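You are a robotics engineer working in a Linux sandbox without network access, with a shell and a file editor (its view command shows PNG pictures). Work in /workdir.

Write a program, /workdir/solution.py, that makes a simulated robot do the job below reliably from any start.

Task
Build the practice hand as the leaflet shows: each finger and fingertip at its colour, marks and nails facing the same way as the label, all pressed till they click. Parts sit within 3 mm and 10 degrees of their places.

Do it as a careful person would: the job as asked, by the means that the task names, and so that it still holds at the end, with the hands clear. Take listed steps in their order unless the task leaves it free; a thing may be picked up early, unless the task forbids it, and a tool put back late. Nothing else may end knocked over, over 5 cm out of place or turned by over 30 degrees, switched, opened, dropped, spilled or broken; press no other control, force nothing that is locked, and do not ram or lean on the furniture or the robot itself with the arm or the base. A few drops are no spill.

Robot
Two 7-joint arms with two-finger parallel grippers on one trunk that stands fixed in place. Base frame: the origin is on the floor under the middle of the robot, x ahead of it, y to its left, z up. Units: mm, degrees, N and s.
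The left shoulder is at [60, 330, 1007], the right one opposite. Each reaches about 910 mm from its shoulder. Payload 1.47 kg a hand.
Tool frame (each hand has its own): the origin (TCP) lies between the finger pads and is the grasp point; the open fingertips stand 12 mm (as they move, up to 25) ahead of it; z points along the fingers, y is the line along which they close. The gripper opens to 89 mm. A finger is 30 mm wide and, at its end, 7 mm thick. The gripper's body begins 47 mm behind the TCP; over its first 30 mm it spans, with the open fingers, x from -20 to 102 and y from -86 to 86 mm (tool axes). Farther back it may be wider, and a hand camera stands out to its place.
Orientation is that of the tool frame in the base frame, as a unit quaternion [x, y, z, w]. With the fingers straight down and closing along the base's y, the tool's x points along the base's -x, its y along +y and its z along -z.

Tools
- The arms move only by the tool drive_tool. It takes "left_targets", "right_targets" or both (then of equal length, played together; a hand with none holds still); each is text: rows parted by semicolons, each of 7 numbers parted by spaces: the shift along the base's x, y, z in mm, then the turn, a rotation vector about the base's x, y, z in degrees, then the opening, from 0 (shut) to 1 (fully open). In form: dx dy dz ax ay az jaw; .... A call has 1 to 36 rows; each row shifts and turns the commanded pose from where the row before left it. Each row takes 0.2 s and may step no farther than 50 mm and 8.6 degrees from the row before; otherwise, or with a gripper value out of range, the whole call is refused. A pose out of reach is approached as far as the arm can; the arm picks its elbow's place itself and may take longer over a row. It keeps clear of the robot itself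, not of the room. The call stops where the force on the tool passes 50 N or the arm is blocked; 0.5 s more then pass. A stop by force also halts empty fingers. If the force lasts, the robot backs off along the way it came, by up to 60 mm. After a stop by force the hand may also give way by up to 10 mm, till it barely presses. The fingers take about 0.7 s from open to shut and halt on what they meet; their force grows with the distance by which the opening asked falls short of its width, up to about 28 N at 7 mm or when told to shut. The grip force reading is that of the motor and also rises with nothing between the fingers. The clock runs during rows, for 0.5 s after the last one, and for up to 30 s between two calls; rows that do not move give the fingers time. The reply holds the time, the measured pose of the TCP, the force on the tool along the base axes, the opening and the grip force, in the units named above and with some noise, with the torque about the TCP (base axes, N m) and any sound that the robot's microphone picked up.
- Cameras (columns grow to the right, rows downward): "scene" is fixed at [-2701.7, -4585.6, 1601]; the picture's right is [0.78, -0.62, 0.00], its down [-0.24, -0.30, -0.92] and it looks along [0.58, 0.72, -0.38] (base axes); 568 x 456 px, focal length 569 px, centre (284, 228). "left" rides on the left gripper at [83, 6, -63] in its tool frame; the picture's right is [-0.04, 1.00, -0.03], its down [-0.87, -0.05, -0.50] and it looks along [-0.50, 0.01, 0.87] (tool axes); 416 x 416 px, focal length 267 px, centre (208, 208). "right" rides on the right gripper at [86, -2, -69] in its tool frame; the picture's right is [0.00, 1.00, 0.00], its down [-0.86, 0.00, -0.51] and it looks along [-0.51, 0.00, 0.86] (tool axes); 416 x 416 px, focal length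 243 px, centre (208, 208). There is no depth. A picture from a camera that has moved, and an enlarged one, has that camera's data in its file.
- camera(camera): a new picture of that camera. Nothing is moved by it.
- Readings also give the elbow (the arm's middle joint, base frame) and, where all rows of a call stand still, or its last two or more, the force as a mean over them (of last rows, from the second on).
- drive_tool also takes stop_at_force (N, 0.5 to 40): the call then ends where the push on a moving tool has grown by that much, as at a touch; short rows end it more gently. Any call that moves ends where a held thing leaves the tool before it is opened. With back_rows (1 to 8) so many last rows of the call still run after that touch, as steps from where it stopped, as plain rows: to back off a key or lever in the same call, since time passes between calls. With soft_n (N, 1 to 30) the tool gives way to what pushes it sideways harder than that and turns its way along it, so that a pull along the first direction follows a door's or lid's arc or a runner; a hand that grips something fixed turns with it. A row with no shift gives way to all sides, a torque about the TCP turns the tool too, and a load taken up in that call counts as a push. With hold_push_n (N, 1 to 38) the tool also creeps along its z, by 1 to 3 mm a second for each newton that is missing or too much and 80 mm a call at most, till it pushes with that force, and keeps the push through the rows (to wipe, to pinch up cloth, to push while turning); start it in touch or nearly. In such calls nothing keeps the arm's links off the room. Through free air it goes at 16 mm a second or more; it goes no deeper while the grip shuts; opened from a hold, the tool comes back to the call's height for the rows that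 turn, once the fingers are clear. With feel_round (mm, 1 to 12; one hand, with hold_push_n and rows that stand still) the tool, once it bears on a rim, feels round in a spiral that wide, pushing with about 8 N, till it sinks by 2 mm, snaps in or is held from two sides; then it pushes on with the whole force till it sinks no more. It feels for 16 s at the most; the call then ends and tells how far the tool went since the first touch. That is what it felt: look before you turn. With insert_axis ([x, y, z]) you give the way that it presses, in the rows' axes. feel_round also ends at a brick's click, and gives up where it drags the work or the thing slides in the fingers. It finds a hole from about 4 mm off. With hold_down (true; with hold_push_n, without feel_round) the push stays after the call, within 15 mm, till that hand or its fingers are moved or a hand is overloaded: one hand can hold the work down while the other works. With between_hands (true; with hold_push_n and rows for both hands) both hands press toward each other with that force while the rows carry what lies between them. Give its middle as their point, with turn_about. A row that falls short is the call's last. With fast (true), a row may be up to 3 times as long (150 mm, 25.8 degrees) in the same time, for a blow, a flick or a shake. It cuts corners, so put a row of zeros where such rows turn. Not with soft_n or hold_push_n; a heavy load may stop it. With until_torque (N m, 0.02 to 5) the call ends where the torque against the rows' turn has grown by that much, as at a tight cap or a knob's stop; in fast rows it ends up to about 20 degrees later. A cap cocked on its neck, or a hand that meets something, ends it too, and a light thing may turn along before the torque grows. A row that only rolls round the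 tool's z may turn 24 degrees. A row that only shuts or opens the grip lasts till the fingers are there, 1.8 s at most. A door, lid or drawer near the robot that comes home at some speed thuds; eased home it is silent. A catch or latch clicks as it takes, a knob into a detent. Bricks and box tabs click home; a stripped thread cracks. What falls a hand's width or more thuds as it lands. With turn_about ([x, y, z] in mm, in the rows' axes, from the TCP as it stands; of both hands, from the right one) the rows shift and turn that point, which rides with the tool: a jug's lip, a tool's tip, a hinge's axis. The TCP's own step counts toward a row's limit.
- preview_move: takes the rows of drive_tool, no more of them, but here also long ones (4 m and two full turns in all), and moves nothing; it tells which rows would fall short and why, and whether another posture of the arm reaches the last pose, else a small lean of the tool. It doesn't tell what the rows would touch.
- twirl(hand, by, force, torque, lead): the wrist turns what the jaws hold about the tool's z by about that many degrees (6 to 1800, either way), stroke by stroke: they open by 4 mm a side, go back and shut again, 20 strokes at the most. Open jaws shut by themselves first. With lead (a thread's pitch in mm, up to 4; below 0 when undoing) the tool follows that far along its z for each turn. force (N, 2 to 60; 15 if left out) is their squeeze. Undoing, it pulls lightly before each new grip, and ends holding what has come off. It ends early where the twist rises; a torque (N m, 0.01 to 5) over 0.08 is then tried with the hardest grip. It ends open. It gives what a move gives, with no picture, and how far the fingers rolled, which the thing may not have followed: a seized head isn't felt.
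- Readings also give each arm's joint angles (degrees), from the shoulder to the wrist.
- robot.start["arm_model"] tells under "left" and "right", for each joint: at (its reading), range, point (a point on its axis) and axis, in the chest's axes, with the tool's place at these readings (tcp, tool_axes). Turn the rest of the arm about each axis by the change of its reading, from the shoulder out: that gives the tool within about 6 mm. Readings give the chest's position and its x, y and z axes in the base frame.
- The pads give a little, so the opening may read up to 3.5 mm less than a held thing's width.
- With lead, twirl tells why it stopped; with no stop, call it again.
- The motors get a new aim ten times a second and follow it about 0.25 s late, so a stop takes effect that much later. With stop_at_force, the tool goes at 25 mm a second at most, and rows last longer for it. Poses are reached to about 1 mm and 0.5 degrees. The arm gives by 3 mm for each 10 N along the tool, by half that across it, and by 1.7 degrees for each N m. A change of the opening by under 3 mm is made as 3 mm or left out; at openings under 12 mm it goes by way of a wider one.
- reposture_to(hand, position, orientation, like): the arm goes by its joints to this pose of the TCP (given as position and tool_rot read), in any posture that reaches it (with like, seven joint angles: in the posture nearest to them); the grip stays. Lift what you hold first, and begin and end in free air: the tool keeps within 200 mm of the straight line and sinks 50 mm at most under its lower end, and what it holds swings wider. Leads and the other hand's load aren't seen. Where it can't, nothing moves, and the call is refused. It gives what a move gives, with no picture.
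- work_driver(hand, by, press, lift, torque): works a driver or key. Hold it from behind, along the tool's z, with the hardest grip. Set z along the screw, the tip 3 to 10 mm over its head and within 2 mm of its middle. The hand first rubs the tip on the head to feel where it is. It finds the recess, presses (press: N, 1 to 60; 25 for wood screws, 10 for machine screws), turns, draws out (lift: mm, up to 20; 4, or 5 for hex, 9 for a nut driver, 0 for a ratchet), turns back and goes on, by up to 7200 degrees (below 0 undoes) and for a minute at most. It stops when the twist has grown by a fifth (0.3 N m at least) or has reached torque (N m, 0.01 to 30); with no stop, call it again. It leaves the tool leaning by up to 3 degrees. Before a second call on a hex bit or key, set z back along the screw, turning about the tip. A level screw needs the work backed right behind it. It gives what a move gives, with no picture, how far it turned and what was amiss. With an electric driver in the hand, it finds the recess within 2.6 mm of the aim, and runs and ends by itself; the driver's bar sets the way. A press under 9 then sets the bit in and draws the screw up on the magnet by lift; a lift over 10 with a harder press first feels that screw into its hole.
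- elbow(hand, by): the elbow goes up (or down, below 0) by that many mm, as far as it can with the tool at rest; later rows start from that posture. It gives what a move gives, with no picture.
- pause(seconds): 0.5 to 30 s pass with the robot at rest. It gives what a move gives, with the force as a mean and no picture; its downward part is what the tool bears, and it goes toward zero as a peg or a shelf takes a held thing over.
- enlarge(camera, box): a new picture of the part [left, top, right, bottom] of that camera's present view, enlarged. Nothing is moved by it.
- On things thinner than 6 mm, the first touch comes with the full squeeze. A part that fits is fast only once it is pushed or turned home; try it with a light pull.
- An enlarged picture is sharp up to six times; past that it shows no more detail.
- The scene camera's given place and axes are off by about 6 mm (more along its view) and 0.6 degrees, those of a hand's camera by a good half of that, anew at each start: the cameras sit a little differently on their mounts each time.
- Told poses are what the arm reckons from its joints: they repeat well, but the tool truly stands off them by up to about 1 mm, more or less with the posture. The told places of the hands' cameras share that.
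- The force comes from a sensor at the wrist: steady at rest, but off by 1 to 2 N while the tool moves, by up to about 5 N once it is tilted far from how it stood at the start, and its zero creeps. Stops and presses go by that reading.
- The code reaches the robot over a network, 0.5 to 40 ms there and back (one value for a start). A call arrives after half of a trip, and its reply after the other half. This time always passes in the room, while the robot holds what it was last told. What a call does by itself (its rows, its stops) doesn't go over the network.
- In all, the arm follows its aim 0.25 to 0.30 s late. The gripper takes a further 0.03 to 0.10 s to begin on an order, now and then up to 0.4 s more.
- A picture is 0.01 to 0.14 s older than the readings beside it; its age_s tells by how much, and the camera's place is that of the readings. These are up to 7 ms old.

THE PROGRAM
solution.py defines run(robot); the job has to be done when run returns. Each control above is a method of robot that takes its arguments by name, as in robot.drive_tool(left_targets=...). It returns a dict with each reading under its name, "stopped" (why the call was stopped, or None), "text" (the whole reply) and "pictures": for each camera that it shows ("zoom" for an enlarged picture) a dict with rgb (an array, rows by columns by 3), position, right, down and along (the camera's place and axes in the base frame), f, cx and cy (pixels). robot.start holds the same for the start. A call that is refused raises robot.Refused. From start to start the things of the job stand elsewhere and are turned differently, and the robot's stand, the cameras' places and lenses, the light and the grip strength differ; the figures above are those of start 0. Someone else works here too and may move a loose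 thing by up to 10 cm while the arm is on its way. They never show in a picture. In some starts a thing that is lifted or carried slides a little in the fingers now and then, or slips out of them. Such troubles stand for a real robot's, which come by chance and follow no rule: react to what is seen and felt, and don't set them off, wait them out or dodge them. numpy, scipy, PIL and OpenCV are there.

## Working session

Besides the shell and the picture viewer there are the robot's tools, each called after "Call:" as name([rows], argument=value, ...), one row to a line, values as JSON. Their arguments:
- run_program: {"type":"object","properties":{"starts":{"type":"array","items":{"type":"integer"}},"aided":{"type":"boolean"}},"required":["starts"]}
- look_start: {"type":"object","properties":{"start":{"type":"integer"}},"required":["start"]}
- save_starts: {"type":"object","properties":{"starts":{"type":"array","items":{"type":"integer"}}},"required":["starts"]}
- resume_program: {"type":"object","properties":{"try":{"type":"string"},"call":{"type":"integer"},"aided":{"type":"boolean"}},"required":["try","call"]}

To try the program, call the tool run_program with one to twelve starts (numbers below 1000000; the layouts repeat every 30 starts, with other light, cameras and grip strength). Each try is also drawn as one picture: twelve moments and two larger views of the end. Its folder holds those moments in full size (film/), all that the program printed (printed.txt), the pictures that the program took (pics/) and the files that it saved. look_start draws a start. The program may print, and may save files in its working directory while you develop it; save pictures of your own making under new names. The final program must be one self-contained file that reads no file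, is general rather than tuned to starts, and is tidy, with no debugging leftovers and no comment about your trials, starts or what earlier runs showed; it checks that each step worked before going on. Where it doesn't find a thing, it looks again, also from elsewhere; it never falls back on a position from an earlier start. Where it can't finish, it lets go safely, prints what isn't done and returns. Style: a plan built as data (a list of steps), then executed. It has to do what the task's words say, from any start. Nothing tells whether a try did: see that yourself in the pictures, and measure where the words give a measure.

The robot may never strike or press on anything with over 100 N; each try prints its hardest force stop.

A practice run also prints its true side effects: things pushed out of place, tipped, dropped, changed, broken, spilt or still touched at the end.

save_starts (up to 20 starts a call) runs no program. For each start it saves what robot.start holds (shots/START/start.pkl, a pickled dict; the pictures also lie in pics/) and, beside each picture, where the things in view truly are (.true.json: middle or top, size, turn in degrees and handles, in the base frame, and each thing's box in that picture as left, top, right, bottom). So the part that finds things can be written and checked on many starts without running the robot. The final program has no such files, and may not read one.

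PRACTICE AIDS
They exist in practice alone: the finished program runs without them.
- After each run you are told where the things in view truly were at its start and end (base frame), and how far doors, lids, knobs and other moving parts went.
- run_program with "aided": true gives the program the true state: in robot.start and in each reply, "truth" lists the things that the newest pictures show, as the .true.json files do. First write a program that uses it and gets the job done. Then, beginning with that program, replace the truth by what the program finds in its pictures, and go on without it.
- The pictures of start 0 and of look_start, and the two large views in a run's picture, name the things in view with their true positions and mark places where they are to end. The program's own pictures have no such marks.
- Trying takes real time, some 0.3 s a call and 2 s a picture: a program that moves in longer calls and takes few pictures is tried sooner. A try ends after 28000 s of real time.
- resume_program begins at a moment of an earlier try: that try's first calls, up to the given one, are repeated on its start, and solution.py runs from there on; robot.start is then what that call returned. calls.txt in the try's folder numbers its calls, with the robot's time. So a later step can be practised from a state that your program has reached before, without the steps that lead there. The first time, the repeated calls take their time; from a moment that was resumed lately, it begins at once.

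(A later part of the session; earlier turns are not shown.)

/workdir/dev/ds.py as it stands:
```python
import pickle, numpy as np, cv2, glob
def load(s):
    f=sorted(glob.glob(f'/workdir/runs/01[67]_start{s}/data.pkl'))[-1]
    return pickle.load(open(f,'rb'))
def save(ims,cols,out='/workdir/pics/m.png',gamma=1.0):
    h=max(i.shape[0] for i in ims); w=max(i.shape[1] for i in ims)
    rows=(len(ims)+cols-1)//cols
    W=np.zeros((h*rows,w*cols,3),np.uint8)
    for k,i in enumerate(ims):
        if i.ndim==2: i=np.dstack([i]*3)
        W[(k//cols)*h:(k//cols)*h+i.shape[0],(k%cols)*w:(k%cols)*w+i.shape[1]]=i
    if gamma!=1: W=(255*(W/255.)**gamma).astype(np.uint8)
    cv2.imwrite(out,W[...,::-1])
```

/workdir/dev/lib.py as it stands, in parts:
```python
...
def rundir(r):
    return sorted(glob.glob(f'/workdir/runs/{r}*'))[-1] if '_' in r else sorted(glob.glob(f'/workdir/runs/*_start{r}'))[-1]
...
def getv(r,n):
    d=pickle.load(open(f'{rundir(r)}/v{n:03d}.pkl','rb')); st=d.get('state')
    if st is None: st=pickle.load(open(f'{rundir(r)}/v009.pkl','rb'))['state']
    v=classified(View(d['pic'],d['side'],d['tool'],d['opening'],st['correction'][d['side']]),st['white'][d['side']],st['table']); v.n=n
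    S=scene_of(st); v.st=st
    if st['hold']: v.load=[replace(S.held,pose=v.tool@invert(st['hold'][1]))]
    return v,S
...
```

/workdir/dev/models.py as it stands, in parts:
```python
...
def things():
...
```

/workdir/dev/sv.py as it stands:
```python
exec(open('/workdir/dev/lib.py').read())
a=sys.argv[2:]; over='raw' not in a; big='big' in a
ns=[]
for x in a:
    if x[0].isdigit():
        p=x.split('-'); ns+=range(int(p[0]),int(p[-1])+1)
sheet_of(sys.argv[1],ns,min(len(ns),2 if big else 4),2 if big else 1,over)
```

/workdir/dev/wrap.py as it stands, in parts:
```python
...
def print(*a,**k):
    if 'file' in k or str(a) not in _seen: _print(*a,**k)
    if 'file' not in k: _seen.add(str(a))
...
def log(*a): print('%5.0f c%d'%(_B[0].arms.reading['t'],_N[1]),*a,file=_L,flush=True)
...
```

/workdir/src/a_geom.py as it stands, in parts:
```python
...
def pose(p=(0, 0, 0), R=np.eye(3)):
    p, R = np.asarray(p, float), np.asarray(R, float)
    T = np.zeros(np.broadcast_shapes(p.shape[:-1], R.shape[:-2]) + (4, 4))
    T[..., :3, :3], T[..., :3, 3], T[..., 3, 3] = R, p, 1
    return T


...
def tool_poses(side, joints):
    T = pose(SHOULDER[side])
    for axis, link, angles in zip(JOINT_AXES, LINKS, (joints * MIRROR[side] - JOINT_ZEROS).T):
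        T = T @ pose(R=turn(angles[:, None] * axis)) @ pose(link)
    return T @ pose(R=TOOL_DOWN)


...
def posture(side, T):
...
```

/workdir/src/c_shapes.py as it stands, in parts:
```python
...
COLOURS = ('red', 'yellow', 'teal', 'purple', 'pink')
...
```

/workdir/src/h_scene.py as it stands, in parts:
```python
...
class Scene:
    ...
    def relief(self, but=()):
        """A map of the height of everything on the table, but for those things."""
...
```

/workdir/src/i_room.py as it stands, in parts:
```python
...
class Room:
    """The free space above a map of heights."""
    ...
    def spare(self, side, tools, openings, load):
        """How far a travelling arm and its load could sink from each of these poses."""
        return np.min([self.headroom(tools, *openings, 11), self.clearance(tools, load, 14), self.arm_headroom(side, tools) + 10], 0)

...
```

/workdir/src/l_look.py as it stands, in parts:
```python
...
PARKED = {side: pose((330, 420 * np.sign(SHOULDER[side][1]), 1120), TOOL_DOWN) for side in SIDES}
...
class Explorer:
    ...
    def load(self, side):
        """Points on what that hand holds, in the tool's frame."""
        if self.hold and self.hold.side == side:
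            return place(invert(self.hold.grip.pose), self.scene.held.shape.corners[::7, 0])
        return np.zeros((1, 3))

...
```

```bash
cd /workdir; sed -n "/PART purple tip/,\$p" runs/035_start104/log.txt | grep -v "jaw [1-9]" | sed 's/  */ /g; s/\[ /[/g' | cut -d' ' -f2- | cut -c1-150 | head -40; echo; sed -n "/PART red tip/,/DONE/p" runs/035_start109/log.txt | grep  "grip \|SETB\|next" | sed 's/  */ /g; s/\[ /[/g' | cut -d' ' -f2- | cut -c1-150 | head -30
```

```text
1269 c500 PART purple tip
1269 c500 grip right w17 lean 60 twist -65 padend [6.5 0.3 4.5] total 15.4
1272 c502 REPOSTURE [5 47 32 42 -8 98 100] got [5 46 31 42 -8 98 100] [643.0, -75.7, 1036.4] 
1274 c503 REPOSTURE [24 38 0 32 0 110 97] got [24 40 -1 28 1 112 97] [600.1, -85.4, 1149.6] 
1280 c505 see v123 purple tip 0.68 d[-0.1 0. 0.4] r[1.2 0.6 -0.8] err[0 -1 0]
1280 c505 grip right w17 lean 60 twist -64 padend [6.5 0.4 4.5] total 15.4
1288 c508 feel -0.9 {'beyond': np.float64(4.9129934547597)} off [0. -0.3 -0.9] F [-0.3 -0.3 -0.4]
1290 c510 jaw 0 -> 16.8 F [0.2 -1. -0.9]
1290 c511 inhand v124 0.44 d[0.3 0.5 0. ] r[-0.5 -1.3 0.5] err[1 -1 0]
1294 c513 next spot [735. -245. 767.5] z[0 0 100] yaw-120 lean 31 twist -122 cam low
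1302 c515 inhand v125 0.36 d[0.2 0.2 0.2] r[0.6 -0.1 -1.4] err[1 -1 0]
1305 c516 feel 5.2 {'beyond': 8, 'slow': 10} off [0.1 -0.4 5.2] F [0.4 1.6 -1.2]
1306 c517 feel 4.9 {'beyond': 8, 'slow': 10} off [-0.4 -0.2 4.9] F [0.3 1.2 -0.6]
1310 c519 grip right w17 lean 10 twist 53 padend [-0.2 0. 4.1] total 5.6
1318 c521 see v126 purple tip 0.26 REJECTED d[2.1 2. -0.1] r[1. 0.6 -8.1] err[1 -2 0]
1318 c521 HUNT purple tip [734.7 -244.8 785. ]
1318 c522 REPOSTURE [7 30 0 74 0 76 -53] got [6 30 1 74 0 76 -53] [675.9, -255.1, 977.9] 
1332 c528 see v129 purple tip 0.48 d[2.5 1.7 -0.2] r[-0. -0.5 -8.3] err[1 -2 0]
1332 c528 grip right w17 lean 10 twist 45 padend [-0.2 0. 4.1] total 5.6
1340 c530 see v130 purple tip 0.25 REJECTED d[-0.1 0.5 -0.2] r[1.5 1.7 -0.2] err[1 -2 0]
1340 c530 HUNT purple tip [735.1 -247.7 784.8]
1354 c536 see v133 purple tip 0.47 d[-0. -0. -0.2] r[0.1 0.4 -0.7] err[1 -2 0]
1354 c536 grip right w17 lean 10 twist 44 padend [-0.2 0. 4.1] total 5.6
1362 c538 see v134 purple tip 0.26 REJECTED d[-0.1 0.2 -0.3] r[1.6 1.8 0.7] err[1 -2 -1]
1362 c538 HUNT purple tip [735. -247.7 784.6]
1375 c544 see v137 purple tip 0.47 d[0. 0.1 0.1] r[-0. 0.2 -0.4] err[1 -2 0]
1375 c544 grip right w17 lean 10 twist 44 padend [-0.2 0. 4.1] total 5.6
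1383 c546 see v138 purple tip 0.25 REJECTED d[-0. 0.2 -0.1] r[1.1 1.1 0.8] err[1 -2 -1]
1383 c546 HUNT purple tip [735. -247.8 784.6]
1396 c552 see v141 purple tip 0.46 d[0. -0.1 0.3] r[-0.4 -0.3 0.2] err[1 -2 0]
1396 c552 grip right w17 lean 10 twist 44 padend [-0.2 0. 4.1] total 5.6
1404 c554 see v142 purple tip 0.27 REJECTED d[-0.2 0.3 -0.2] r[1.6 1.8 1. ] err[1 -2 0]
1404 c554 HUNT purple tip [735. -247.7 784.9]
1418 c560 see v145 purple tip 0.48 d[-0.1 0.1 -0.2] r[0.1 0.4 -0.4] err[1 -2 0]
1418 c560 grip right w17 lean 10 twist 44 padend [-0.2 0. 4.1] total 5.6
1426 c562 see v146 purple tip 0.26 REJECTED d[0. 0.1 -0.1] r[1.5 1. 1.1] err[1 -2 0]
1426 c562 HUNT purple tip [735. -247.7 784.7]
1439 c568 see v149 purple tip 0.47 d[0.1 0.1 0. ] r[0.4 -0.2 0.1] err[1 -2 0]
1439 c568 SETBACK it does not keep still
1441 c569 grip right w17 lean 10 twist 44 padend [-0.2 0. 4.1] total 5.6

1448 c558 grip right w17 lean 38 twist 126 padend [2.7 0.2 8.8] total 17.8
1462 c561 grip right w17 lean 9 twist -52 padend [-4. 0.5 8.5] total 20.1
1472 c563 grip right w17 lean 38 twist 126 padend [2.7 0.2 8.8] total 17.8
1482 c565 grip right w17 lean 9 twist -52 padend [-4. 0.5 12.5] total 20.1
1492 c567 grip right w17 lean 38 twist 126 padend [2.7 0.2 8.8] total 17.8
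1502 c569 grip right w17 lean 9 twist -53 padend [-4. 0.4 8.5] total 20.7
1511 c571 SETBACK it does not keep still
1513 c572 grip right w17 lean 38 twist 126 padend [2.7 0.2 8.8] total 17.8
1523 c574 grip right w17 lean 9 twist 127 padend [-4. 0.5 8.5] total 20.2
1528 c576 grip right w17 lean 9 twist 128 padend [-4. 0.4 8.5] total 21.0
1543 c584 next spot [620. -312.5 761.3] z[0 100 0] yaw180 lean 11 twist 88 cam low
1555 c589 grip left w17 lean 60 twist -42 padend [6.5 0.4 6.5] total 14.1
1572 c593 grip left w17 lean 60 twist -43 padend [6.5 0.3 4.5] total 13.9
1587 c601 next spot [695. 390. 753.3] z[0 0 100] yaw150 lean 31 twist 142 cam low
1609 c607 grip left w17 lean 0 twist -35 padend [-8. 0. 6.] total 1.4
1621 c610 grip left w17 lean 1 twist -40 padend [-8. 0. 6.] total 1.4
1636 c618 next home [681.5 190.1 877.6] z[0 0 100] yaw-87 lean 2 twist 103 cam low
```

```bash
cd /workdir; grep -n "STOP\|SETBACK" runs/035_start92/log.txt | cut -c1-220 | head; grep -n "STOP\|SETBACK" runs/035_start106/log.txt | cut -c1-220 | head;  grep -n "STOP\|SETBACK" runs/035_start91/log.txt | cut -c1-220 | head
```

```text
135:  457 c185 SETBACK it has shifted in the grip
348: 1139 c454 SETBACK the pads met something on their way down
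400: 1462 c580    STOP None stopped in row 15 (left hand): the force on the tool passed its limit at 56 N (the readings are from after the stop); the commanded pose is now the me
402: 1466 c580 SETBACK the left arm did not get there (stopped in row 15 (left hand): the force on the tool passed its limit at 56 N (the readings are from after the stop); the commanded pose is now the measured one)
61:  314 c109 SETBACK the left arm did not get there (None)
63:  338 c119    STOP None stopped in row 10 (left hand): the force on the tool passed its limit at 67 N (the readings are from after the stop); the commanded pose is now the me
65:  340 c119 SETBACK the left arm did not get there (stopped in row 10 (left hand): the force on the tool passed its limit at 67 N (the readings are from after the stop); the commanded pose is now the measured one)
66:  340 c120    STOP None stopped in row 6 (left hand): the force on the tool passed its limit at 69 N (the readings are from after the stop); the commanded pose is now the mea
68:  342 c120 SETBACK the left arm did not get there (stopped in row 6 (left hand): the force on the tool passed its limit at 69 N (the readings are from after the stop); the commanded pose is now the measured one)
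73:  366 c132 SETBACK there was no room to take it
96:  531 c198 SETBACK the left arm did not get there (None)
97:  536 c199 SETBACK the left arm did not get there (None)
102:  566 c211 SETBACK there was no room to take it
138:  670 c259    STOP None stopped in row 10 (left hand): the held thing left the tool; the commanded pose is now the measured one
40:  177 c61    STOP 6 stopped in row 3 (left hand): the force on the tool changed by as much as was asked; the commanded pose now lies on the row's line, as far along as th
43:  183 c64    STOP None stopped in row 2 (left hand): the held thing left the tool; the commanded pose is now the measured one
45:  184 c64 SETBACK the palm is no longer in the grip
48:  190 c68 SETBACK the palm is no longer in the grip
119:  465 c166 SETBACK the pads met something on their way down
125:  481 c172 SETBACK the pads met something on their way down
131:  494 c178 SETBACK the pads met something on their way down
137:  511 c184 SETBACK the pads met something on their way down
```

```bash
cd /workdir; export OMP_NUM_THREADS=1; python3 dev/sv.py 035_start104 125-128 raw; cp pics/m.png pics/a.png;  python3 dev/sv.py 035_start104 125-128; python3 -c "
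import cv2,numpy as np
cv2.imwrite('pics/m.png',np.vstack([cv2.imread('pics/a.png'),cv2.imread('pics/m.png')]))"
cat > dev/lr.sh <<'E'
#!/bin/bash
# lr.sh run from to  (line numbers)
d=$(ls -d /workdir/runs/*$1 | tail -1)
sed -n "$2,$3p" $d/log.txt | grep -v "jaw [1-9]" | sed 's/; the commanded pose.*//; s/(the readings are from after the stop)//; s/{.beyond[^}]*}//; s/  */ /g; s/\[ /[/g' | sed 's/^ *[0-9]* //' | cut -c1-160
E
chmod +x dev/lr.sh; dev/lr.sh 035_start92 322 362
```

```text
c422 next home [658. 72.1 894.6] z[0 0 100] yaw-111 lean 1 twist 90 cam high
c425 see v96 stand 0.50 d[1.1 0.2 -0.1] r[0. -0. 0.1] 
c427 inhand v97 0.15 d[-0.4 -0.1 0.3] r[-0.1 1.2 -0.3] err[-1 0 -1]
c427 refine red finger d[-0.4 -0. 0. ] r[0. -0.1 0.7]
c429 feel 8.0 off [0.1 -0.1 8. ] F [0.1 0.4 0.1]
c430 push 10 moved [-0.2 0.9 -3.9] 0.4deg F [-0.3 0.6 9.8] op 16.7
c431 ! ['heard: snap']
c431 push 16 moved [0. -0.2 -4. ] 0.3deg F [-0.7 0.5 15.1] op 16.7
c432 push 3 moved [-0.2 -0.1 0. ] 0.3deg F [2.4 0.1 3.4] op 16.7
c434 DONE red tip
c434 PART pink tip
c434 grip right w17 lean 60 twist -79 padend [6.5 0.3 4.5] total 9.6
c436 REPOSTURE [37 25 -28 63 19 86 83] got [37 25 -28 62 19 86 83] [635.3, 106.0, 1132.4] 
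c437 REPOSTURE [23 31 0 66 0 83 92] got [23 31 0 66 0 84 91] [632.0, 91.0, 1022.8] 
c441 see v98 pink tip -0.39 REJECTED d[0.6 -0. -0.3] r[0.3 -2.2 4.7] err[-64 -3 0]
c441 HUNT pink tip [575.4 -126.8 783.4]
c447 see v101 pink tip -0.37 REJECTED d[-0.2 0.2 -0.8] r[-0.6 -0.3 -3.4] err[-63 -3 0]
c447 see v101 pink tip 0.61 d[-2.7 70.3 -22.9] r[65.8 0.7 -0.9] err[0 0 0]
c447 grip right w17 lean 62 twist -10 padend [6.5 0.3 4.5] total 10.8
c448 REPOSTURE [-8 9 33 108 -7 62 -91] got [-9 9 34 109 -8 62 -91] [537.2, -127.3, 966.2] 
c449 REPOSTURE [24 8 0 102 0 70 -96] got [23 8 0 102 0 70 -96] [534.4, -122.3, 1000.1] 
c451 see v102 pink tip 0.72 d[-1. -0. 0.] r[0.1 3.6 -0.4] err[0 0 0]
c451 grip right w17 lean 59 twist -10 padend [6.5 0.3 1. ] total 10.1
c454 feel 19.1 off [0.4 0.8 19.1] F [1. 1.7 -0.2]
c454 SETBACK the pads met something on their way down
c456 REPOSTURE [55 34 -41 117 -12 -9 43] got [55 34 -40 118 -10 -9 40] [697.0, -125.9, 892.0] 
c457 REPOSTURE [37 26 -20 102 -6 26 26] got [38 26 -21 103 -5 25 25] [698.6, -127.6, 925.1] 
c458 REPOSTURE [20 32 0 88 0 61 10] got [19 32 0 88 0 60 9] [634.7, -124.6, 880.6] 
c458 grip right w17 lean 59 twist -10 padend [6.5 0.3 4.5] total 13.0
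c460 see v103 pink tip 0.03 REJECTED d[-1.7 1.6 -0.5] r[-11.5 -8.1 -100.5] err[-24 8 -1]
c460 HUNT pink tip [639.4 -124.4 783.1]
c461 REPOSTURE [50 14 -32 112 -2 0 30] got [50 14 -31 112 -2 0 29] [704.4, -89.8, 1084.1] 
c462 REPOSTURE [35 8 -16 90 -1 42 20] got [35 8 -16 90 -1 42 20] [679.9, -108.3, 1183.5] 
c463 REPOSTURE [20 28 0 69 0 84 10] got [19 28 0 68 0 84 11] [631.8, -125.1, 1035.4] 
c469 see v106 pink tip -0.06 REJECTED d[3.2 -10.8 3.1] r[-24.8 25.9 108.2] err[-38 0 2]
c469 see v106 pink tip 0.31 REJECTED d[8.2 75.7 -17.6] r[-2. -32. -99.8] err[-32 86 7]
c475 see v109 pink tip -0.18 REJECTED d[6.5 0.2 1.1] r[-15.9 -5.5 146.7] err[-38 3 3]
c475 see v109 pink tip 0.28 REJECTED d[-12.7 213. -55.4] r[152.9 -39.5 10.7] err[15 222 -5]
c481 see v112 pink tip -0.00 REJECTED d[6.4 -2.3 0.6] r[-28.2 10.4 116. ] err[-37 7 2]
```

View /workdir/pics/m.png

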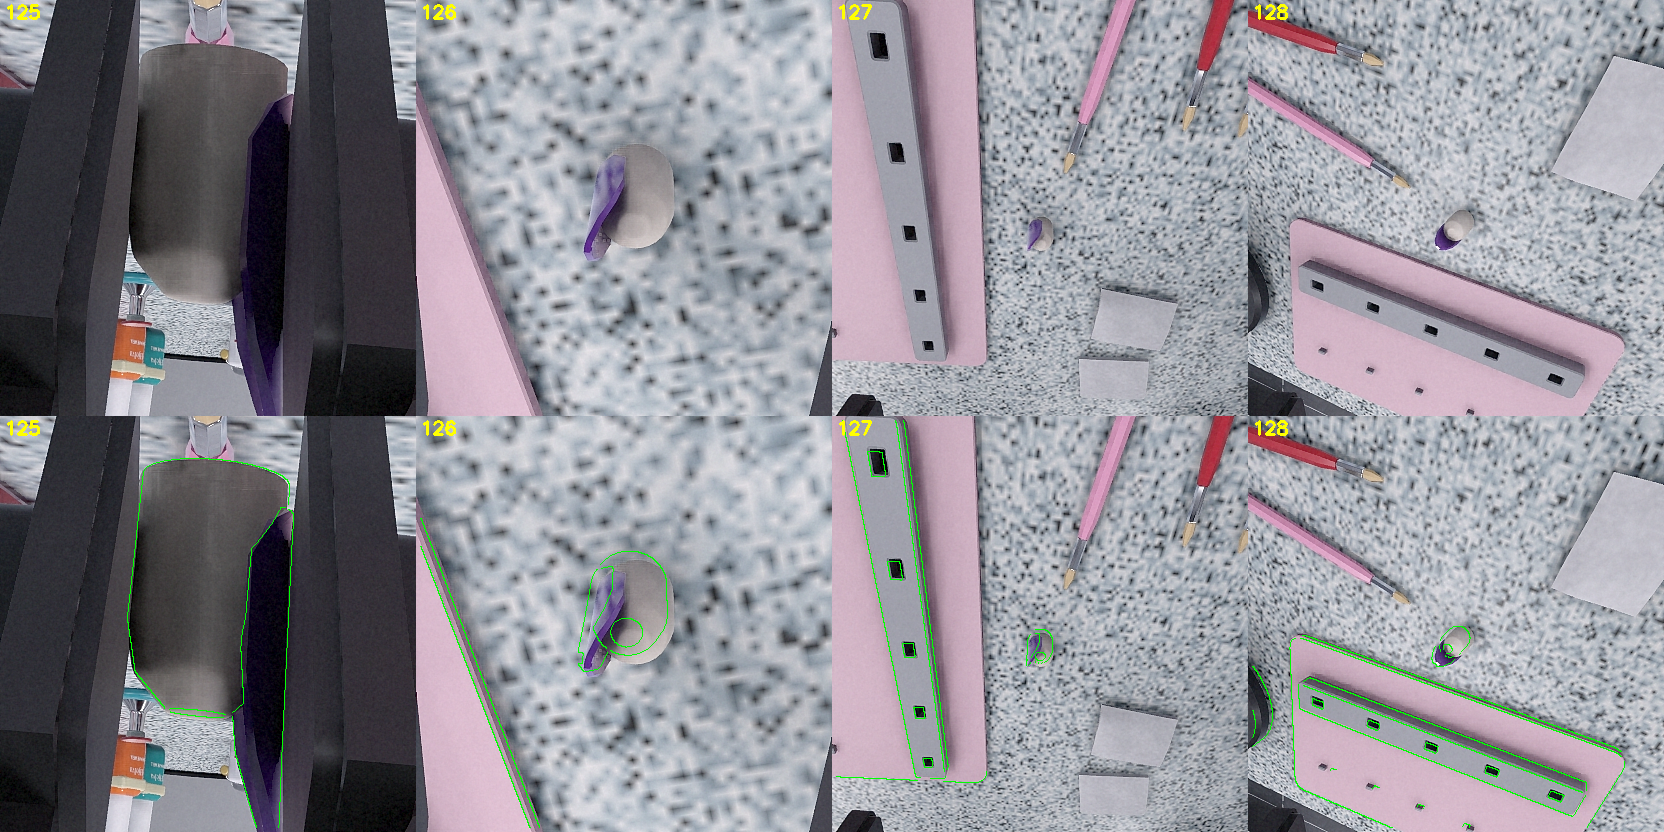

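```bash
cd /workdir; export OMP_NUM_THREADS=1; python3 dev/sv.py 035_start92 99-106 raw;  awk '$1>=447 && $1<=464' runs/035_start92/trace.txt; dev/lr.sh 035_start92 392 406; awk '$1>=572 && $1<=583' runs/035_start92/trace.txt;
```

```text
448 repos right [537.2, -127.3, 966.2] [ -9   9  34 109  -8  62 -91] [0.3, 0.6, 0.1] 88.7
449 repos right [534.4, -122.3, 1000.1] [ 23   8   0 102   0  70 -96] [0.3, 0.4, 0.0] 88.7
450 drive right [628.9, -124.9, 832.6] [ 76  61 -61 133 -10 -48  60] [1.0, 0.6, -0.3] 56.4
452 drive right [634.8, -125.3, 834.3] [ 73  57 -61 132 -16 -45  60] [1.1, -0.2, 0.1] 56.4
453 drive right [635.4, -124.6, 834.2] [ 73  57 -61 131 -16 -45  60] [0.8, 1.7, 0.0] 33.2
454 drive right [635.1, -124.1, 821.4] [ 72  58 -60 131 -15 -45  60] [1.0, 1.7, -0.2] 33.2
455 drive right [634.9, -124.4, 841.3] [ 73  54 -61 132 -17 -44  59] [1.2, 1.5, -0.5] 33.2
456 repos right [697.0, -125.9, 892.0] [ 55  34 -40 118 -10  -9  40] [-2.0, -1.0, 0.2] 32.9
457 repos right [698.6, -127.6, 925.1] [ 38  26 -21 103  -5  25  25] [-0.7, 0.2, 1.3] 33.2
458 repos right [634.7, -124.6, 880.6] [19 32  0 88  0 60  9] [0.5, 0.4, 0.1] 33.2
459 drive right [631.5, -125.2, 835.0] [ 66  46 -48 133  -4 -42  40] [0.9, 1.5, -0.5] 57.4
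461 repos right [704.4, -89.8, 1084.1] [ 50  14 -31 112  -2   0  29] [1.2, 1.2, -0.1] 57.4
462 repos right [679.9, -108.3, 1183.5] [ 35   8 -16  90  -1  42  20] [0.9, 1.1, -0.3] 57.4
463 repos right [631.8, -125.1, 1035.4] [19 28  0 68  0 84 11] [0.3, 0.5, 0.5] 57.4
464 drive right [669.4, -125.3, 961.2] [18 42  0 58  4 85 17] [0.7, 0.8, 0.4] 88.7
c564 REPOSTURE [24 4 -21 75 -22 60 65] got [27 4 -25 74 -22 60 65] [671.2, 360.9, 1320.4] 
c565 REPOSTURE [3 39 0 38 0 103 41] got [3 39 -1 39 1 102 41] [679.4, 298.8, 1103.6] 
c567 see v148 pink tip 0.00 REJECTED d[0. 0. 0.] r[0. 0. 0.] err[-39 20 0]
c567 see v148 pink tip 0.13 REJECTED d[-19.6 354.8 -153.8] r[5. 45. -107.4] err[57 387 -3]
c570 REPOSTURE [-29 -15 8 124 -8 35 53] got [-31 -15 9 124 -7 35 52] [551.0, 535.6, 1105.8] 
c571 REPOSTURE [-20 5 0 98 0 77 46] got [-29 5 9 98 -1 77 46] [534.5, 503.1, 1043.3] 
c575 see v151 pink tip 0.00 REJECTED d[0. 0. 0.] r[0. 0. 0.] err[-39 20 0]
c575 see v151 pink tip 0.12 REJECTED d[-39.7 569.6 -237.4] r[15.7 19.2 144.9] err[98 626 -14]
c580 STOP None stopped in row 15 (left hand): the force on the tool passed its limit at 56 N 
c580 push None stopped in row 15 (left hand): the force on the tool passed its limit at 56 N 
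c580 SETBACK the left arm did not get there (stopped in row 15 (left hand): the force on the tool passed its limit at 56 N 
c586 see v156 pink tip 0.00 REJECTED d[0. 0. 0.] r[0. 0. 0.] err[-39 20 0]
c586 see v156 pink tip 0.08 REJECTED d[-28.7 825.4 -98.2] r[112.5 92.1 -58.6] err[-53 844 0]
572 drive left [660.6, 462.8, 1105.8] [-17  38  18  42 -21 103 -45] [-0.2, 0.0, -0.3] 88.7
574 drive left [529.1, 571.0, 934.8] [ -44    1   14  129   27   30 -115] [-0.1, -0.2, -0.5] 88.7
576 drive left [702.7, 495.9, 1097.2] [-28  30  23  60 -15  77 -87] [-0.1, -0.1, -0.5] 88.7
578 drive left [767.7, 403.0, 1078.4] [ -1  43   5  43 -26  81   0] [-0.1, -0.1, -0.8] 88.7
580 drive left [771.4, 473.6, 1027.5] [ -6  55   4  30 -24  85  -5] [-1.3, -0.8, 2.6] 89.3
581 drive left [504.4, 728.9, 913.9] [-55  17   4 114  62  41 -73] [-0.3, -0.3, -0.4] 88.7
583 drive left [518.7, 727.5, 1015.8] [ -51   15    6   94   16   58 -134] [-0.3, 0.3, -0.3] 88.7
```

View /workdir/pics/m.png

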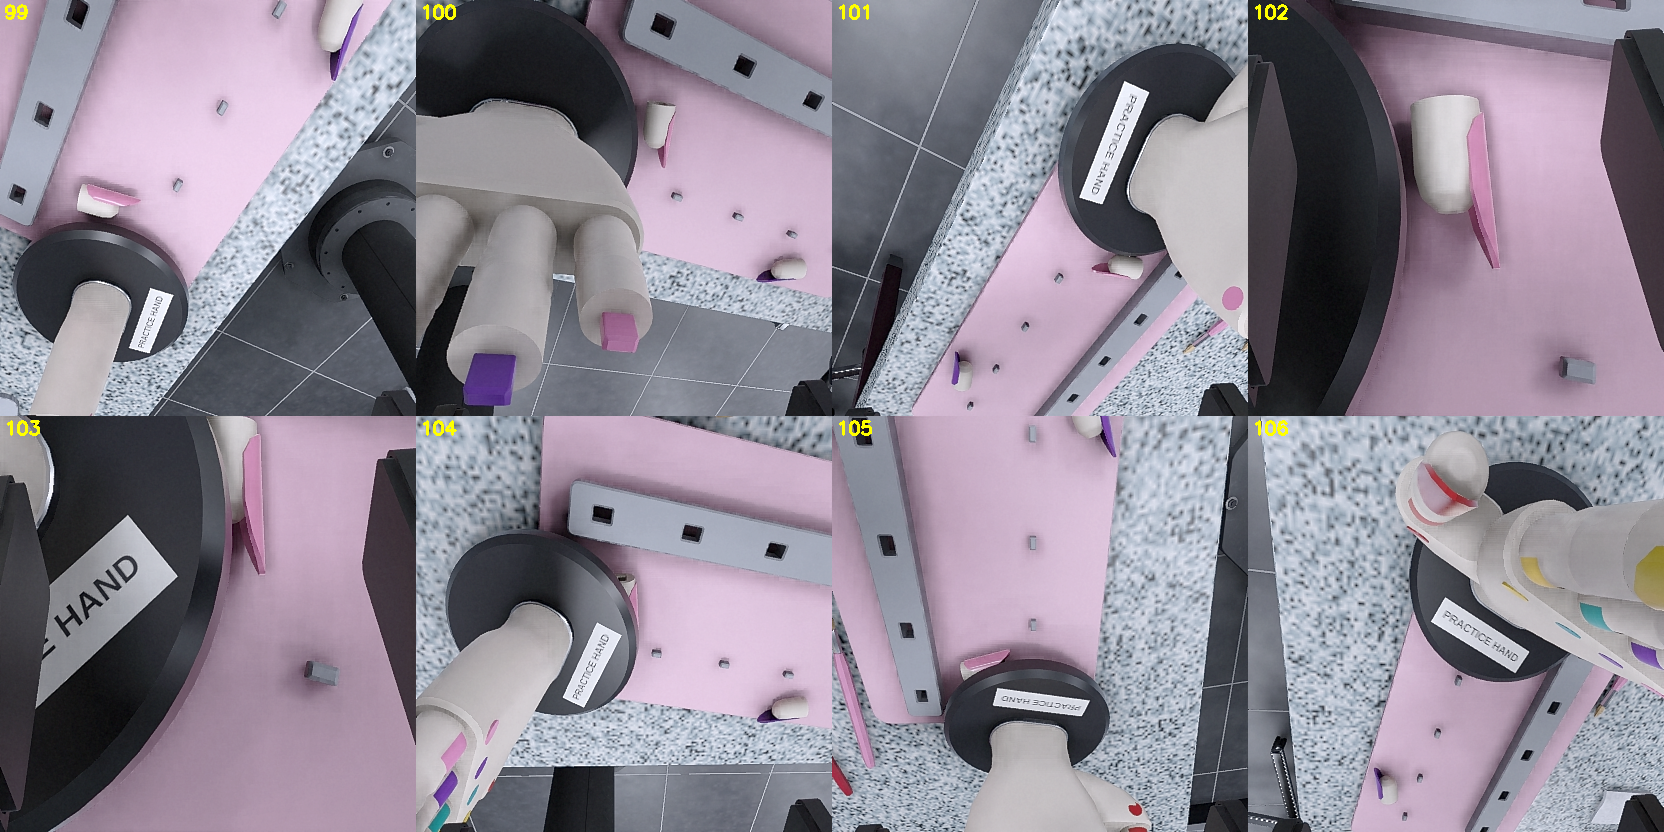

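View /workdir/runs/035_start92/film.png

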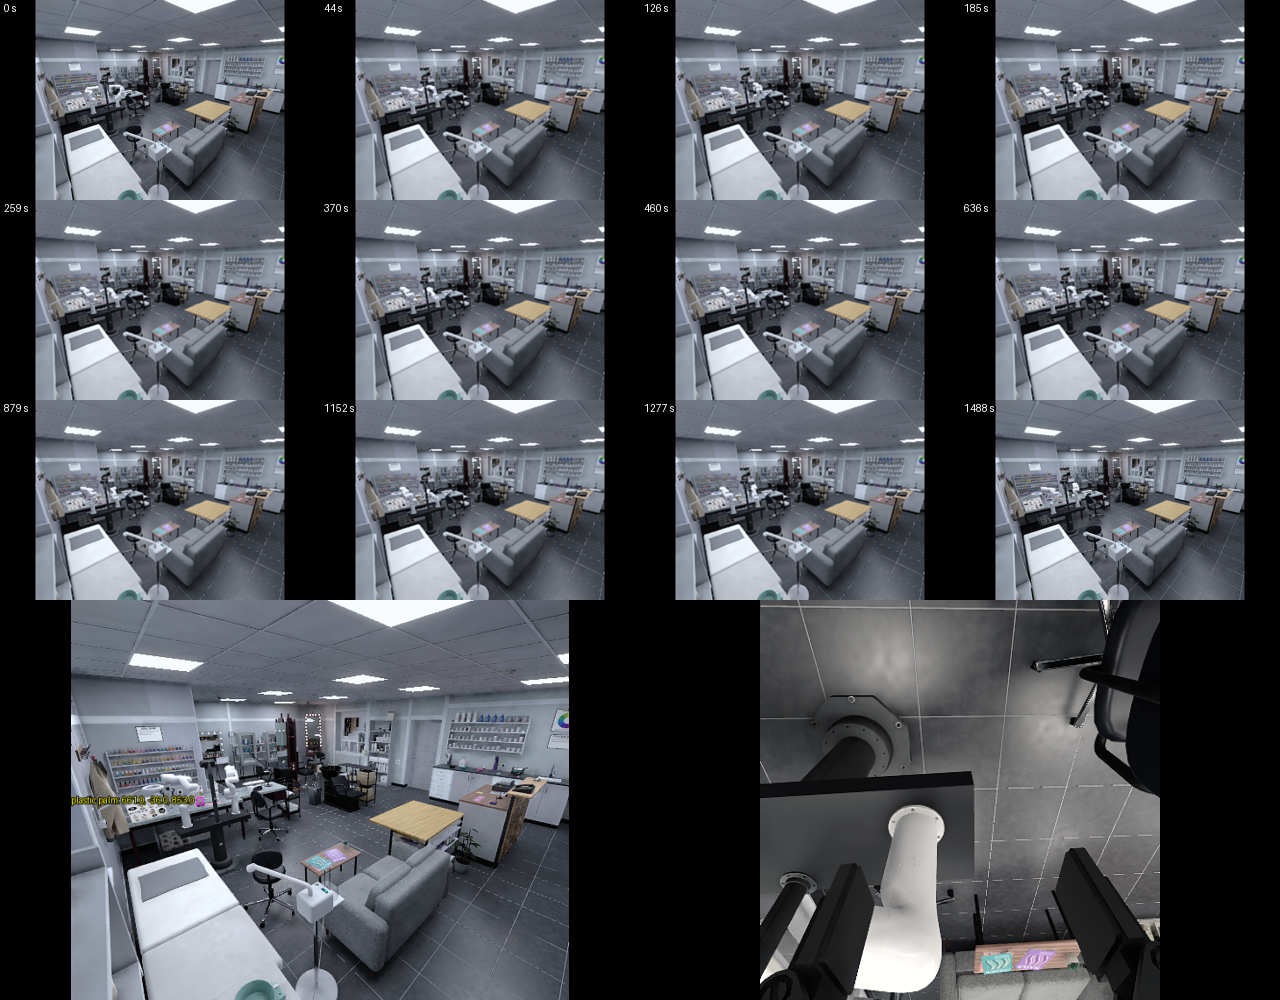

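```bash
cd /workdir; export OMP_NUM_THREADS=1; awk '$1>=430 && $1<=447' runs/035_start92/trace.txt; sed -n '430,447p' runs/035_start92/calls.txt | tr '\n' ';'; cat dev/lib.py; cat dev/res.py; python3 dev/sv.py 035_start92 95-98; ls runs/035_start92/film
```

```text
430 drive left [660.5, 79.5, 925.2] [ 54  51 -56  68  41  80  72] [-0.3, 0.6, 9.8] 16.7
431 drive left [660.5, 79.3, 921.2] [ 55  51 -56  69  41  79  72] [-0.7, 0.5, 15.1] 16.7
432 drive left [660.3, 79.2, 921.2] [ 55  50 -56  69  41  79  72] [2.4, 0.1, 3.4] 16.7
433 drive left [660.3, 79.2, 921.3] [ 55  50 -56  69  41  79  72] [0.2, 0.4, -0.4] 32.5
434 drive left [659.4, 79.7, 967.5] [ 52  49 -56  62  39  85  74] [0.2, 0.4, -0.4] 32.5
435 drive left [659.4, 79.3, 983.1] [ 51  48 -55  59  38  88  75] [0.2, 0.6, -0.2] 32.5
436 repos left [635.3, 106.0, 1132.4] [ 37  25 -28  62  19  86  83] [0.8, 0.3, -0.3] 32.5
437 repos left [632.0, 91.0, 1022.8] [23 31  0 66  0 84 91] [0.0, 0.4, -0.6] 32.5
438 drive left [330.2, 418.8, 1120.9] [ 11 -39 -18 123 -11  94  -4] [0.3, 0.5, -0.4] 32.5
439 drive right [570.7, -120.0, 834.5] [ 25  38  21 103 -73  82 140] [0.1, 1.1, -0.4] 56.7
440 drive right [570.8, -120.3, 834.8] [ 25  38  21 103 -73  82 140] [0.0, 1.0, -0.3] 56.7
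442 drive right [590.4, -154.3, 962.0] [-8 18 28 97 -3 66 80] [0.5, 0.6, 0.4] 88.7
444 drive right [587.1, -88.0, 960.0] [ -1  30  38  83 -25  79  21] [0.3, 0.1, 0.4] 88.7
446 drive right [534.9, -122.3, 959.5] [-39  10  66 115 -14  54 -86] [0.4, 0.6, 0.3] 88.7
430 1073.2 s drive_tool;431 1076.4 s drive_tool;432 1079.6 s drive_tool;433 1081.4 s drive_tool;434 1083.2 s drive_tool;435 1086.8 s drive_tool;436 1088.2 s reposture_to;437 1089.5 s reposture_to;438 1095.3 s drive_tool;439 1103.2 s drive_tool;440 1104.2 s drive_tool;441 1104.2 s enlarge;442 1109.4 s drive_tool;443 1109.4 s enlarge;444 1113.7 s drive_tool;445 1113.7 s enlarge;446 1118.4 s drive_tool;447 1118.4 s enlarge;import glob, sys, pickle, time, os
sys.path.insert(0,'/workdir/dev')
_src=''.join(open(f).read() for f in sorted(glob.glob('/workdir/src/*.py')))
open(f'/tmp/cat_{os.getpid()}.py','w').write(_src)
exec(compile(_src,f'/tmp/cat_{os.getpid()}.py','exec'))
from ds import load, save
np.set_printoptions(precision=2,suppress=True,linewidth=170)
STARTS=list(range(10))+list(range(40,50))
def mkviews(d):
    out=[]
    for p in d['pics']:
        v=View(p['pic'],p['side'],p['tool'],p['opening']); v.name=p['name']; out.append(v)
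    return out
def prep(s,cal=True):
    d=load(s); V=mkviews(d); z=d['truth']['practice hand stand']['foot_top_z'][0]
    Z=[v for v in V if v.name!='start' and (v.name!='wide' or s>=10)]
    W={sd:table_colour([v for v in Z if v.side==sd and not v.name.startswith('close')],z) for sd in SIDES}
    W0={sd:table_colour([v for v in V if v.side==sd and v.name=='wide'],z) for sd in SIDES}
    if cal:
        c,z=pickle.load(open('/workdir/dev/cal.pkl','rb'))[s]
        for v in V: v.camera=v.told@c[v.side]
    for v in V[2:]: classified(v,(W if v in Z else W0)[v.side],z)
    return d['truth'],V[2:],z
PAL=np.array([(255,0,0),(255,220,0),(0,200,180),(150,0,255),(255,0,200),(255,255,200),(0,90,255),(0,200,0),(0,0,0),(0,0,0),(0,0,0),(70,70,70)],float)
def shares(v): return (v.share/255@PAL[:v.share.shape[2]]).clip(0,255).astype(np.uint8)
def fingers(o): return boxes_shape(finger_boxes(o))
FAR=np.full((416,416),1e5)
def draw(view,items,scale=2,crop=None,gamma=0.75):
    im=cv2.resize((255*(view.rgb/255)**gamma).astype(np.uint8),None,fx=scale,fy=scale,interpolation=cv2.INTER_CUBIC); pts=[]
    for sh,T in items:
        o=outline(view,sh,T,FAR,3000)
        for p in o.at: im[int((p[1]+.5)*scale),int((p[0]+.5)*scale)]=(0,255,0); 
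        pts.append(o.at)
    if crop:
        pts=np.concatenate(pts)
        if len(pts)<5: return np.zeros((crop,crop,3),np.uint8)
        c=(pts.min(0)+pts.max(0))/2*scale; c=np.clip(c,crop/2,416*scale-crop/2).astype(int)-crop//2
        im=im[c[1]:c[1]+crop,c[0]:c[0]+crop]
    return im
TN={'leaflet':'practice hand leaflet','rack':'pink parts board','stand':'practice hand stand','palm':'plastic palm','palm board':'grey parts board','red finger':'plastic thumb','yellow finger':'plastic index finger','teal finger':'plastic long finger','purple finger':'plastic ring finger','pink finger':'plastic little finger',**{c+' tip':c+' fingertip' for c in COLOURS}}
TRUTHS=pickle.load(open('/workdir/dev/truths.pkl','rb'))
def truth(s): return TRUTHS[s%30 if s%30<10 else s%30+30]
def inst(s): return pickle.load(open(f'/workdir/dev/inst_{s%30 if s%30<10 else s%30+30}.pkl','rb'))
def wide(s):
    f=sorted(glob.glob(f'/workdir/runs/01[79]_start{s}/data.pkl'))[-1]
    V=[v for v in mkviews(pickle.load(open(f,'rb'))) if v.name=='wide']
    cf=f'/tmp/cal_{s}.pkl'
    for sd in SIDES:
        own=[v for v in V if v.side==sd]; W=table_colour(own,760)
        for v in own: classified(v,W,760)
    if not os.path.exists(cf): r=calibrate(V,760); pickle.dump(r,open(cf,'wb'))
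    c,z=pickle.load(open(cf,'rb'))
    for v in V: v.camera=v.told@c[v.side]
    return V,z
def show_relief(S):
    h=S.relief()-S.table
    im=cv2.applyColorMap((np.sqrt(h.clip(0,280)/280)*255).astype(np.uint8),cv2.COLORMAP_TURBO)[...,::-1].copy()
    im[abs(S.inland)<1.5]=255
    return cv2.resize(im[::-1,::-1],None,fx=.5,fy=.5,interpolation=cv2.INTER_AREA)
def rundir(r):
    return sorted(glob.glob(f'/workdir/runs/{r}*'))[-1] if '_' in r else sorted(glob.glob(f'/workdir/runs/*_start{r}'))[-1]
def scene_of(st):
    S=Scene(st['table'])
    for n,(T,f) in st['things'].items():
        if n in S.things: S.things[n].pose,S.things[n].fitted=T,f
    S.held=st['held'] and S.things[st['held']]; S.clutter=st['clutter'].astype(np.float32)
    a,b,c=st['inland']; g=lattice(*map(range,(ZONE[1]-ZONE[0]).astype(int))).reshape(*(ZONE[1]-ZONE[0]).astype(int),2)
    S.inland=(a+g[...,0]*(b-a)/100+g[...,1]*(c-a)/100).astype(np.float32)
    return S
def getv(r,n):
    d=pickle.load(open(f'{rundir(r)}/v{n:03d}.pkl','rb')); st=d.get('state')
    if st is None: st=pickle.load(open(f'{rundir(r)}/v009.pkl','rb'))['state']
    v=classified(View(d['pic'],d['side'],d['tool'],d['opening'],st['correction'][d['side']]),st['white'][d['side']],st['table']); v.n=n
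    S=scene_of(st); v.st=st
    if st['hold']: v.load=[replace(S.held,pose=v.tool@invert(st['hold'][1]))]
    return v,S
def sheet_of(r,ns,cols=4,scale=1,over=True):
    ims=[]
    for n in ns:
        v,S=getv(r,n)
        im=draw(v,[(t.shape,t.pose) for t in S.known()+v.load if v.glimpses(t.middle,t.shape.radius)] if over else [],scale)
        cv2.putText(im,str(n),(4,18),0,.6,(255,255,0),2); ims.append(im)
    save(ims,cols)
def _d(A,B):
    D=invert(A)@B
    with np.printoptions(precision=1): return 'd%s r%s'%(D[:3,3],rotvec(D[:3,:3]))
def restore(robot,f):
    st=pickle.load(open(f,'rb')); st=st.get('state',st)
    B=Builder.__new__(Builder); A=B.arms=Arms.__new__(Arms); _B[0]=B; _N[1]=st['call']; _N[0]=500
    A.robot,A.reading=_Count(robot),robot.start; A.jaw=dict(st['jaw']); A.mount=st['mount']; A.correction=st['correction']; A.clicks=0; A.pushing=False; B.tried=[]; B.goal=None
    A.lens={s:View(dict(rgb=np.zeros((416,416,3)),f=f,cx=c[0]+.5,cy=c[1]+.5,position=[0,0,0],along=[0,0,1],right=[1,0,0])) for s,(f,c) in st['lens'].items()}
    if 'left_position' not in A.reading: A.reading=A.robot.pause(seconds=.5)
    A.aim={s:A.tool(s) for s in SIDES}; B.stand_drawn_by=np.zeros(3)
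    S=B.scene=Scene(st['table'])
    for n,(T,f) in st['things'].items(): S.things[n].pose,S.things[n].fitted=T,f
    S.held=st['held'] and S.things[st['held']]; S.clutter=st['clutter'].astype(np.float32)
    a,b,c=st['inland']; g=lattice(*map(range,(ZONE[1]-ZONE[0]).astype(int))).reshape(*(ZONE[1]-ZONE[0]).astype(int),2)
    S.inland=(a+g[...,0]*(b-a)/100+g[...,1]*(c-a)/100).astype(np.float32)
    B.hold=st['hold'] and Hold(st['hold'][0],Grip(*st['hold'][1:])); B.white=st['white']; B.busy=st['busy']
    return B
00_0s.png
01_44s.png
02_126s.png
03_185s.png
04_259s.png
05_370s.png
06_460s.png
07_636s.png
08_879s.png
09_1152s.png
10_1277s.png
11_1488s.png
```

```bash
cd /workdir; export OMP_NUM_THREADS=1; cat > /tmp/t.py <<'E'
exec(open('/workdir/dev/lib.py').read())
r='035_start92'
for n in (95,96,97,98,99,102,103,104):
    d=pickle.load(open(f'{rundir(r)}/v{n:03d}.pkl','rb'))
    print(n,[(k,{a:b for a,b in t.items() if a in('centre','top','yaw','turn','turn_deg','yaw_deg')}) for k,t in d['truth'].items() if k in ('plastic palm','practice hand stand','pink parts board','pink fingertip')])
v,S=getv(r,98)
print(S.things['stand'].pose, S.things['rack'].pose[:3,3], S.table)
for c in COLOURS: print(c,S.things[c+' tip'].pose[:3,3])
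room=Room(S.relief())
for a,b in (([51,48,-55,59,38,88,75],[37,25,-28,62,19,86,83]),([37,25,-28,62,19,86,83],[23,31,0,66,0,84,91])):
    J=np.linspace(a,b,6); T=tool_poses('left',J); print(T[:,:3,3], room.spare('left',T,[32,32],np.zeros((1,3))))
goal=v.tool; start=PARKED['right']
way=room.way('right',[start,goal],[57,89],np.zeros((1,3)))
print(np.column_stack([way[:,:3,3],way[:,:3,2],room.spare('right',way,[57,89],np.zeros((1,3))),posture('right',way).wrist]))
E
python3 /tmp/t.py
```

```text
95 [('practice hand stand', {'centre': [635.0, 9.0, 792.0], 'yaw': -111.0}), ('plastic palm', {'centre': [640.0, 24.0, 849.0], 'yaw': -111.0}), ('pink fingertip', {'centre': [639.0, -124.0, 783.0], 'yaw': -80.0})]
96 [('practice hand stand', {'centre': [635.0, 9.0, 792.0], 'yaw': -111.0}), ('plastic palm', {'centre': [640.0, 24.0, 849.0], 'yaw': -111.0}), ('pink fingertip', {'centre': [639.0, -124.0, 783.0], 'yaw': -80.0})]
97 [('practice hand stand', {'centre': [635.0, 9.0, 792.0], 'yaw': -111.0}), ('plastic palm', {'centre': [640.0, 24.0, 849.0], 'yaw': -111.0}), ('pink fingertip', {'centre': [639.0, -124.0, 783.0], 'yaw': -80.0})]
98 [('practice hand stand', {'centre': [635.0, 9.0, 792.0], 'yaw': -111.0}), ('plastic palm', {'centre': [640.0, 24.0, 849.0], 'yaw': -111.0}), ('pink fingertip', {'centre': [639.0, -124.0, 783.0], 'yaw': -80.0}), ('pink parts board', {'centre': [644.0, -205.0, 779.0], 'yaw': -93.0})]
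99 [('practice hand stand', {'centre': [619.0, -51.0, 797.0], 'yaw': -82.0}), ('plastic palm', {'centre': [618.0, -31.0, 852.0], 'yaw': -82.0}), ('pink fingertip', {'centre': [639.0, -124.0, 783.0], 'yaw': -80.0}), ('pink parts board', {'centre': [644.0, -205.0, 779.0], 'yaw': -93.0})]
102 [('practice hand stand', {'centre': [624.0, -52.0, 797.0], 'yaw': -77.0}), ('plastic palm', {'centre': [623.0, -32.0, 852.0], 'yaw': -77.0}), ('pink fingertip', {'centre': [639.0, -124.0, 783.0], 'yaw': -80.0}), ('pink parts board', {'centre': [644.0, -205.0, 779.0], 'yaw': -93.0})]
103 [('practice hand stand', {'centre': [649.0, -64.0, 800.0], 'yaw': -43.0}), ('plastic palm', {'centre': [639.0, -43.0, 854.0], 'yaw': -43.0}), ('pink fingertip', {'centre': [663.0, -127.0, 783.0], 'yaw': -85.0}), ('pink parts board', {'centre': [659.0, -206.0, 779.0], 'yaw': -99.0})]
104 [('practice hand stand', {'centre': [661.0, -70.0, 801.0], 'yaw': -27.0}), ('plastic palm', {'centre': [645.0, -51.0, 855.0], 'yaw': -27.0}), ('pink fingertip', {'centre': [677.0, -126.0, 783.0], 'yaw': 152.0}), ('pink parts board', {'centre': [668.0, -205.0, 779.0], 'yaw': -103.0})]
[[ -0.36   0.93   0.   633.61]
 [ -0.93  -0.36   0.     8.72]
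 [  0.    -0.     1.   768.69]
 [  0.     0.     0.     1.  ]] [ 644.17 -205.6   767.84] 768.067148652476
red [657.78  71.61 894.52]
yellow [646.26  41.2  954.62]
teal [638.08  19.72 963.66]
purple [ 578.07 -273.28  782.83]
pink [ 585.36 -141.22  783.4 ]
[[ 658.21   76.13  989.15]
 [ 656.55   83.86 1012.19]
 [ 653.72   90.58 1038.15]
 [ 649.54   96.63 1066.97]
 [ 643.72  102.27 1098.49]
 [ 635.94  107.67 1132.44]] [ 34.81  57.65  86.27 115.07 147.43 183.16]
[[ 635.94  107.67 1132.44]
 [ 635.82  104.11 1106.29]
 [ 634.82  100.6  1081.61]
 [ 633.07   96.98 1058.57]
 [ 630.73   93.13 1037.32]
 [ 627.93   88.93 1018.  ]] [183.16 155.39 129.43 105.42  83.48  63.59]
[[ 330.   -420.   1120.      0.      0.     -1.    330.67  257.9  -395.97 1367.  ]
 [ 342.02 -405.02 1111.8     0.03   -0.04   -1.    319.83  260.92 -376.99 1355.57]
 [ 354.04 -390.03 1103.6     0.06   -0.09   -0.99  309.15  264.62 -358.51 1344.01]
 [ 366.06 -375.05 1095.4     0.09   -0.13   -0.99  298.68  269.07 -340.4  1332.42]
 [ 378.08 -360.07 1087.2     0.11   -0.17   -0.98  288.42  274.31 -322.5  1320.88]
 [ 390.1  -345.08 1079.      0.14   -0.22   -0.97  278.4   280.33 -304.65 1309.44]
 [ 402.12 -330.1  1070.8     0.17   -0.26   -0.95  268.65  287.1  -286.71 1298.12]
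 [ 414.13 -315.12 1062.6     0.2    -0.3    -0.93  259.17  294.57 -268.55 1286.93]
 [ 426.15 -300.13 1054.4     0.22   -0.34   -0.91  249.99  302.67 -250.05 1275.83]
 [ 438.17 -285.15 1046.2     0.25   -0.38   -0.89  241.11  311.3  -231.1  1264.76]
 [ 450.19 -270.17 1038.01    0.28   -0.42   -0.87  232.55  320.36 -211.64 1253.65]
 [ 462.21 -255.18 1029.81    0.3    -0.45   -0.84  224.32  329.74 -191.62 1242.4 ]
 [ 474.23 -240.2  1021.61    0.32   -0.49   -0.81  216.41  339.31 -171.02 1230.88]
 [ 486.25 -225.22 1013.41    0.35   -0.52   -0.78  208.82  348.97 -149.87 1218.99]
 [ 498.27 -210.23 1005.21    0.37   -0.56   -0.74  201.57  358.61 -128.25 1206.6 ]
 [ 510.29 -195.25  997.01    0.39   -0.59   -0.71  193.51  368.15 -106.24 1193.63]
 [ 522.31 -180.27  988.81    0.41   -0.62   -0.67  175.6   377.54  -83.96 1179.99]
 [ 534.33 -165.28  980.61    0.43   -0.65   -0.63  158.33  386.74  -61.53 1165.64]
 [ 546.35 -150.3   972.41    0.45   -0.67   -0.59  152.29  395.74  -39.07 1150.54]
 [ 558.37 -135.32  964.21    0.46   -0.7    -0.54   61.95  404.55  -16.71 1134.67]
 [ 570.38 -120.33  956.01    0.48   -0.72   -0.5    14.    413.17    5.46 1118.01]]
```

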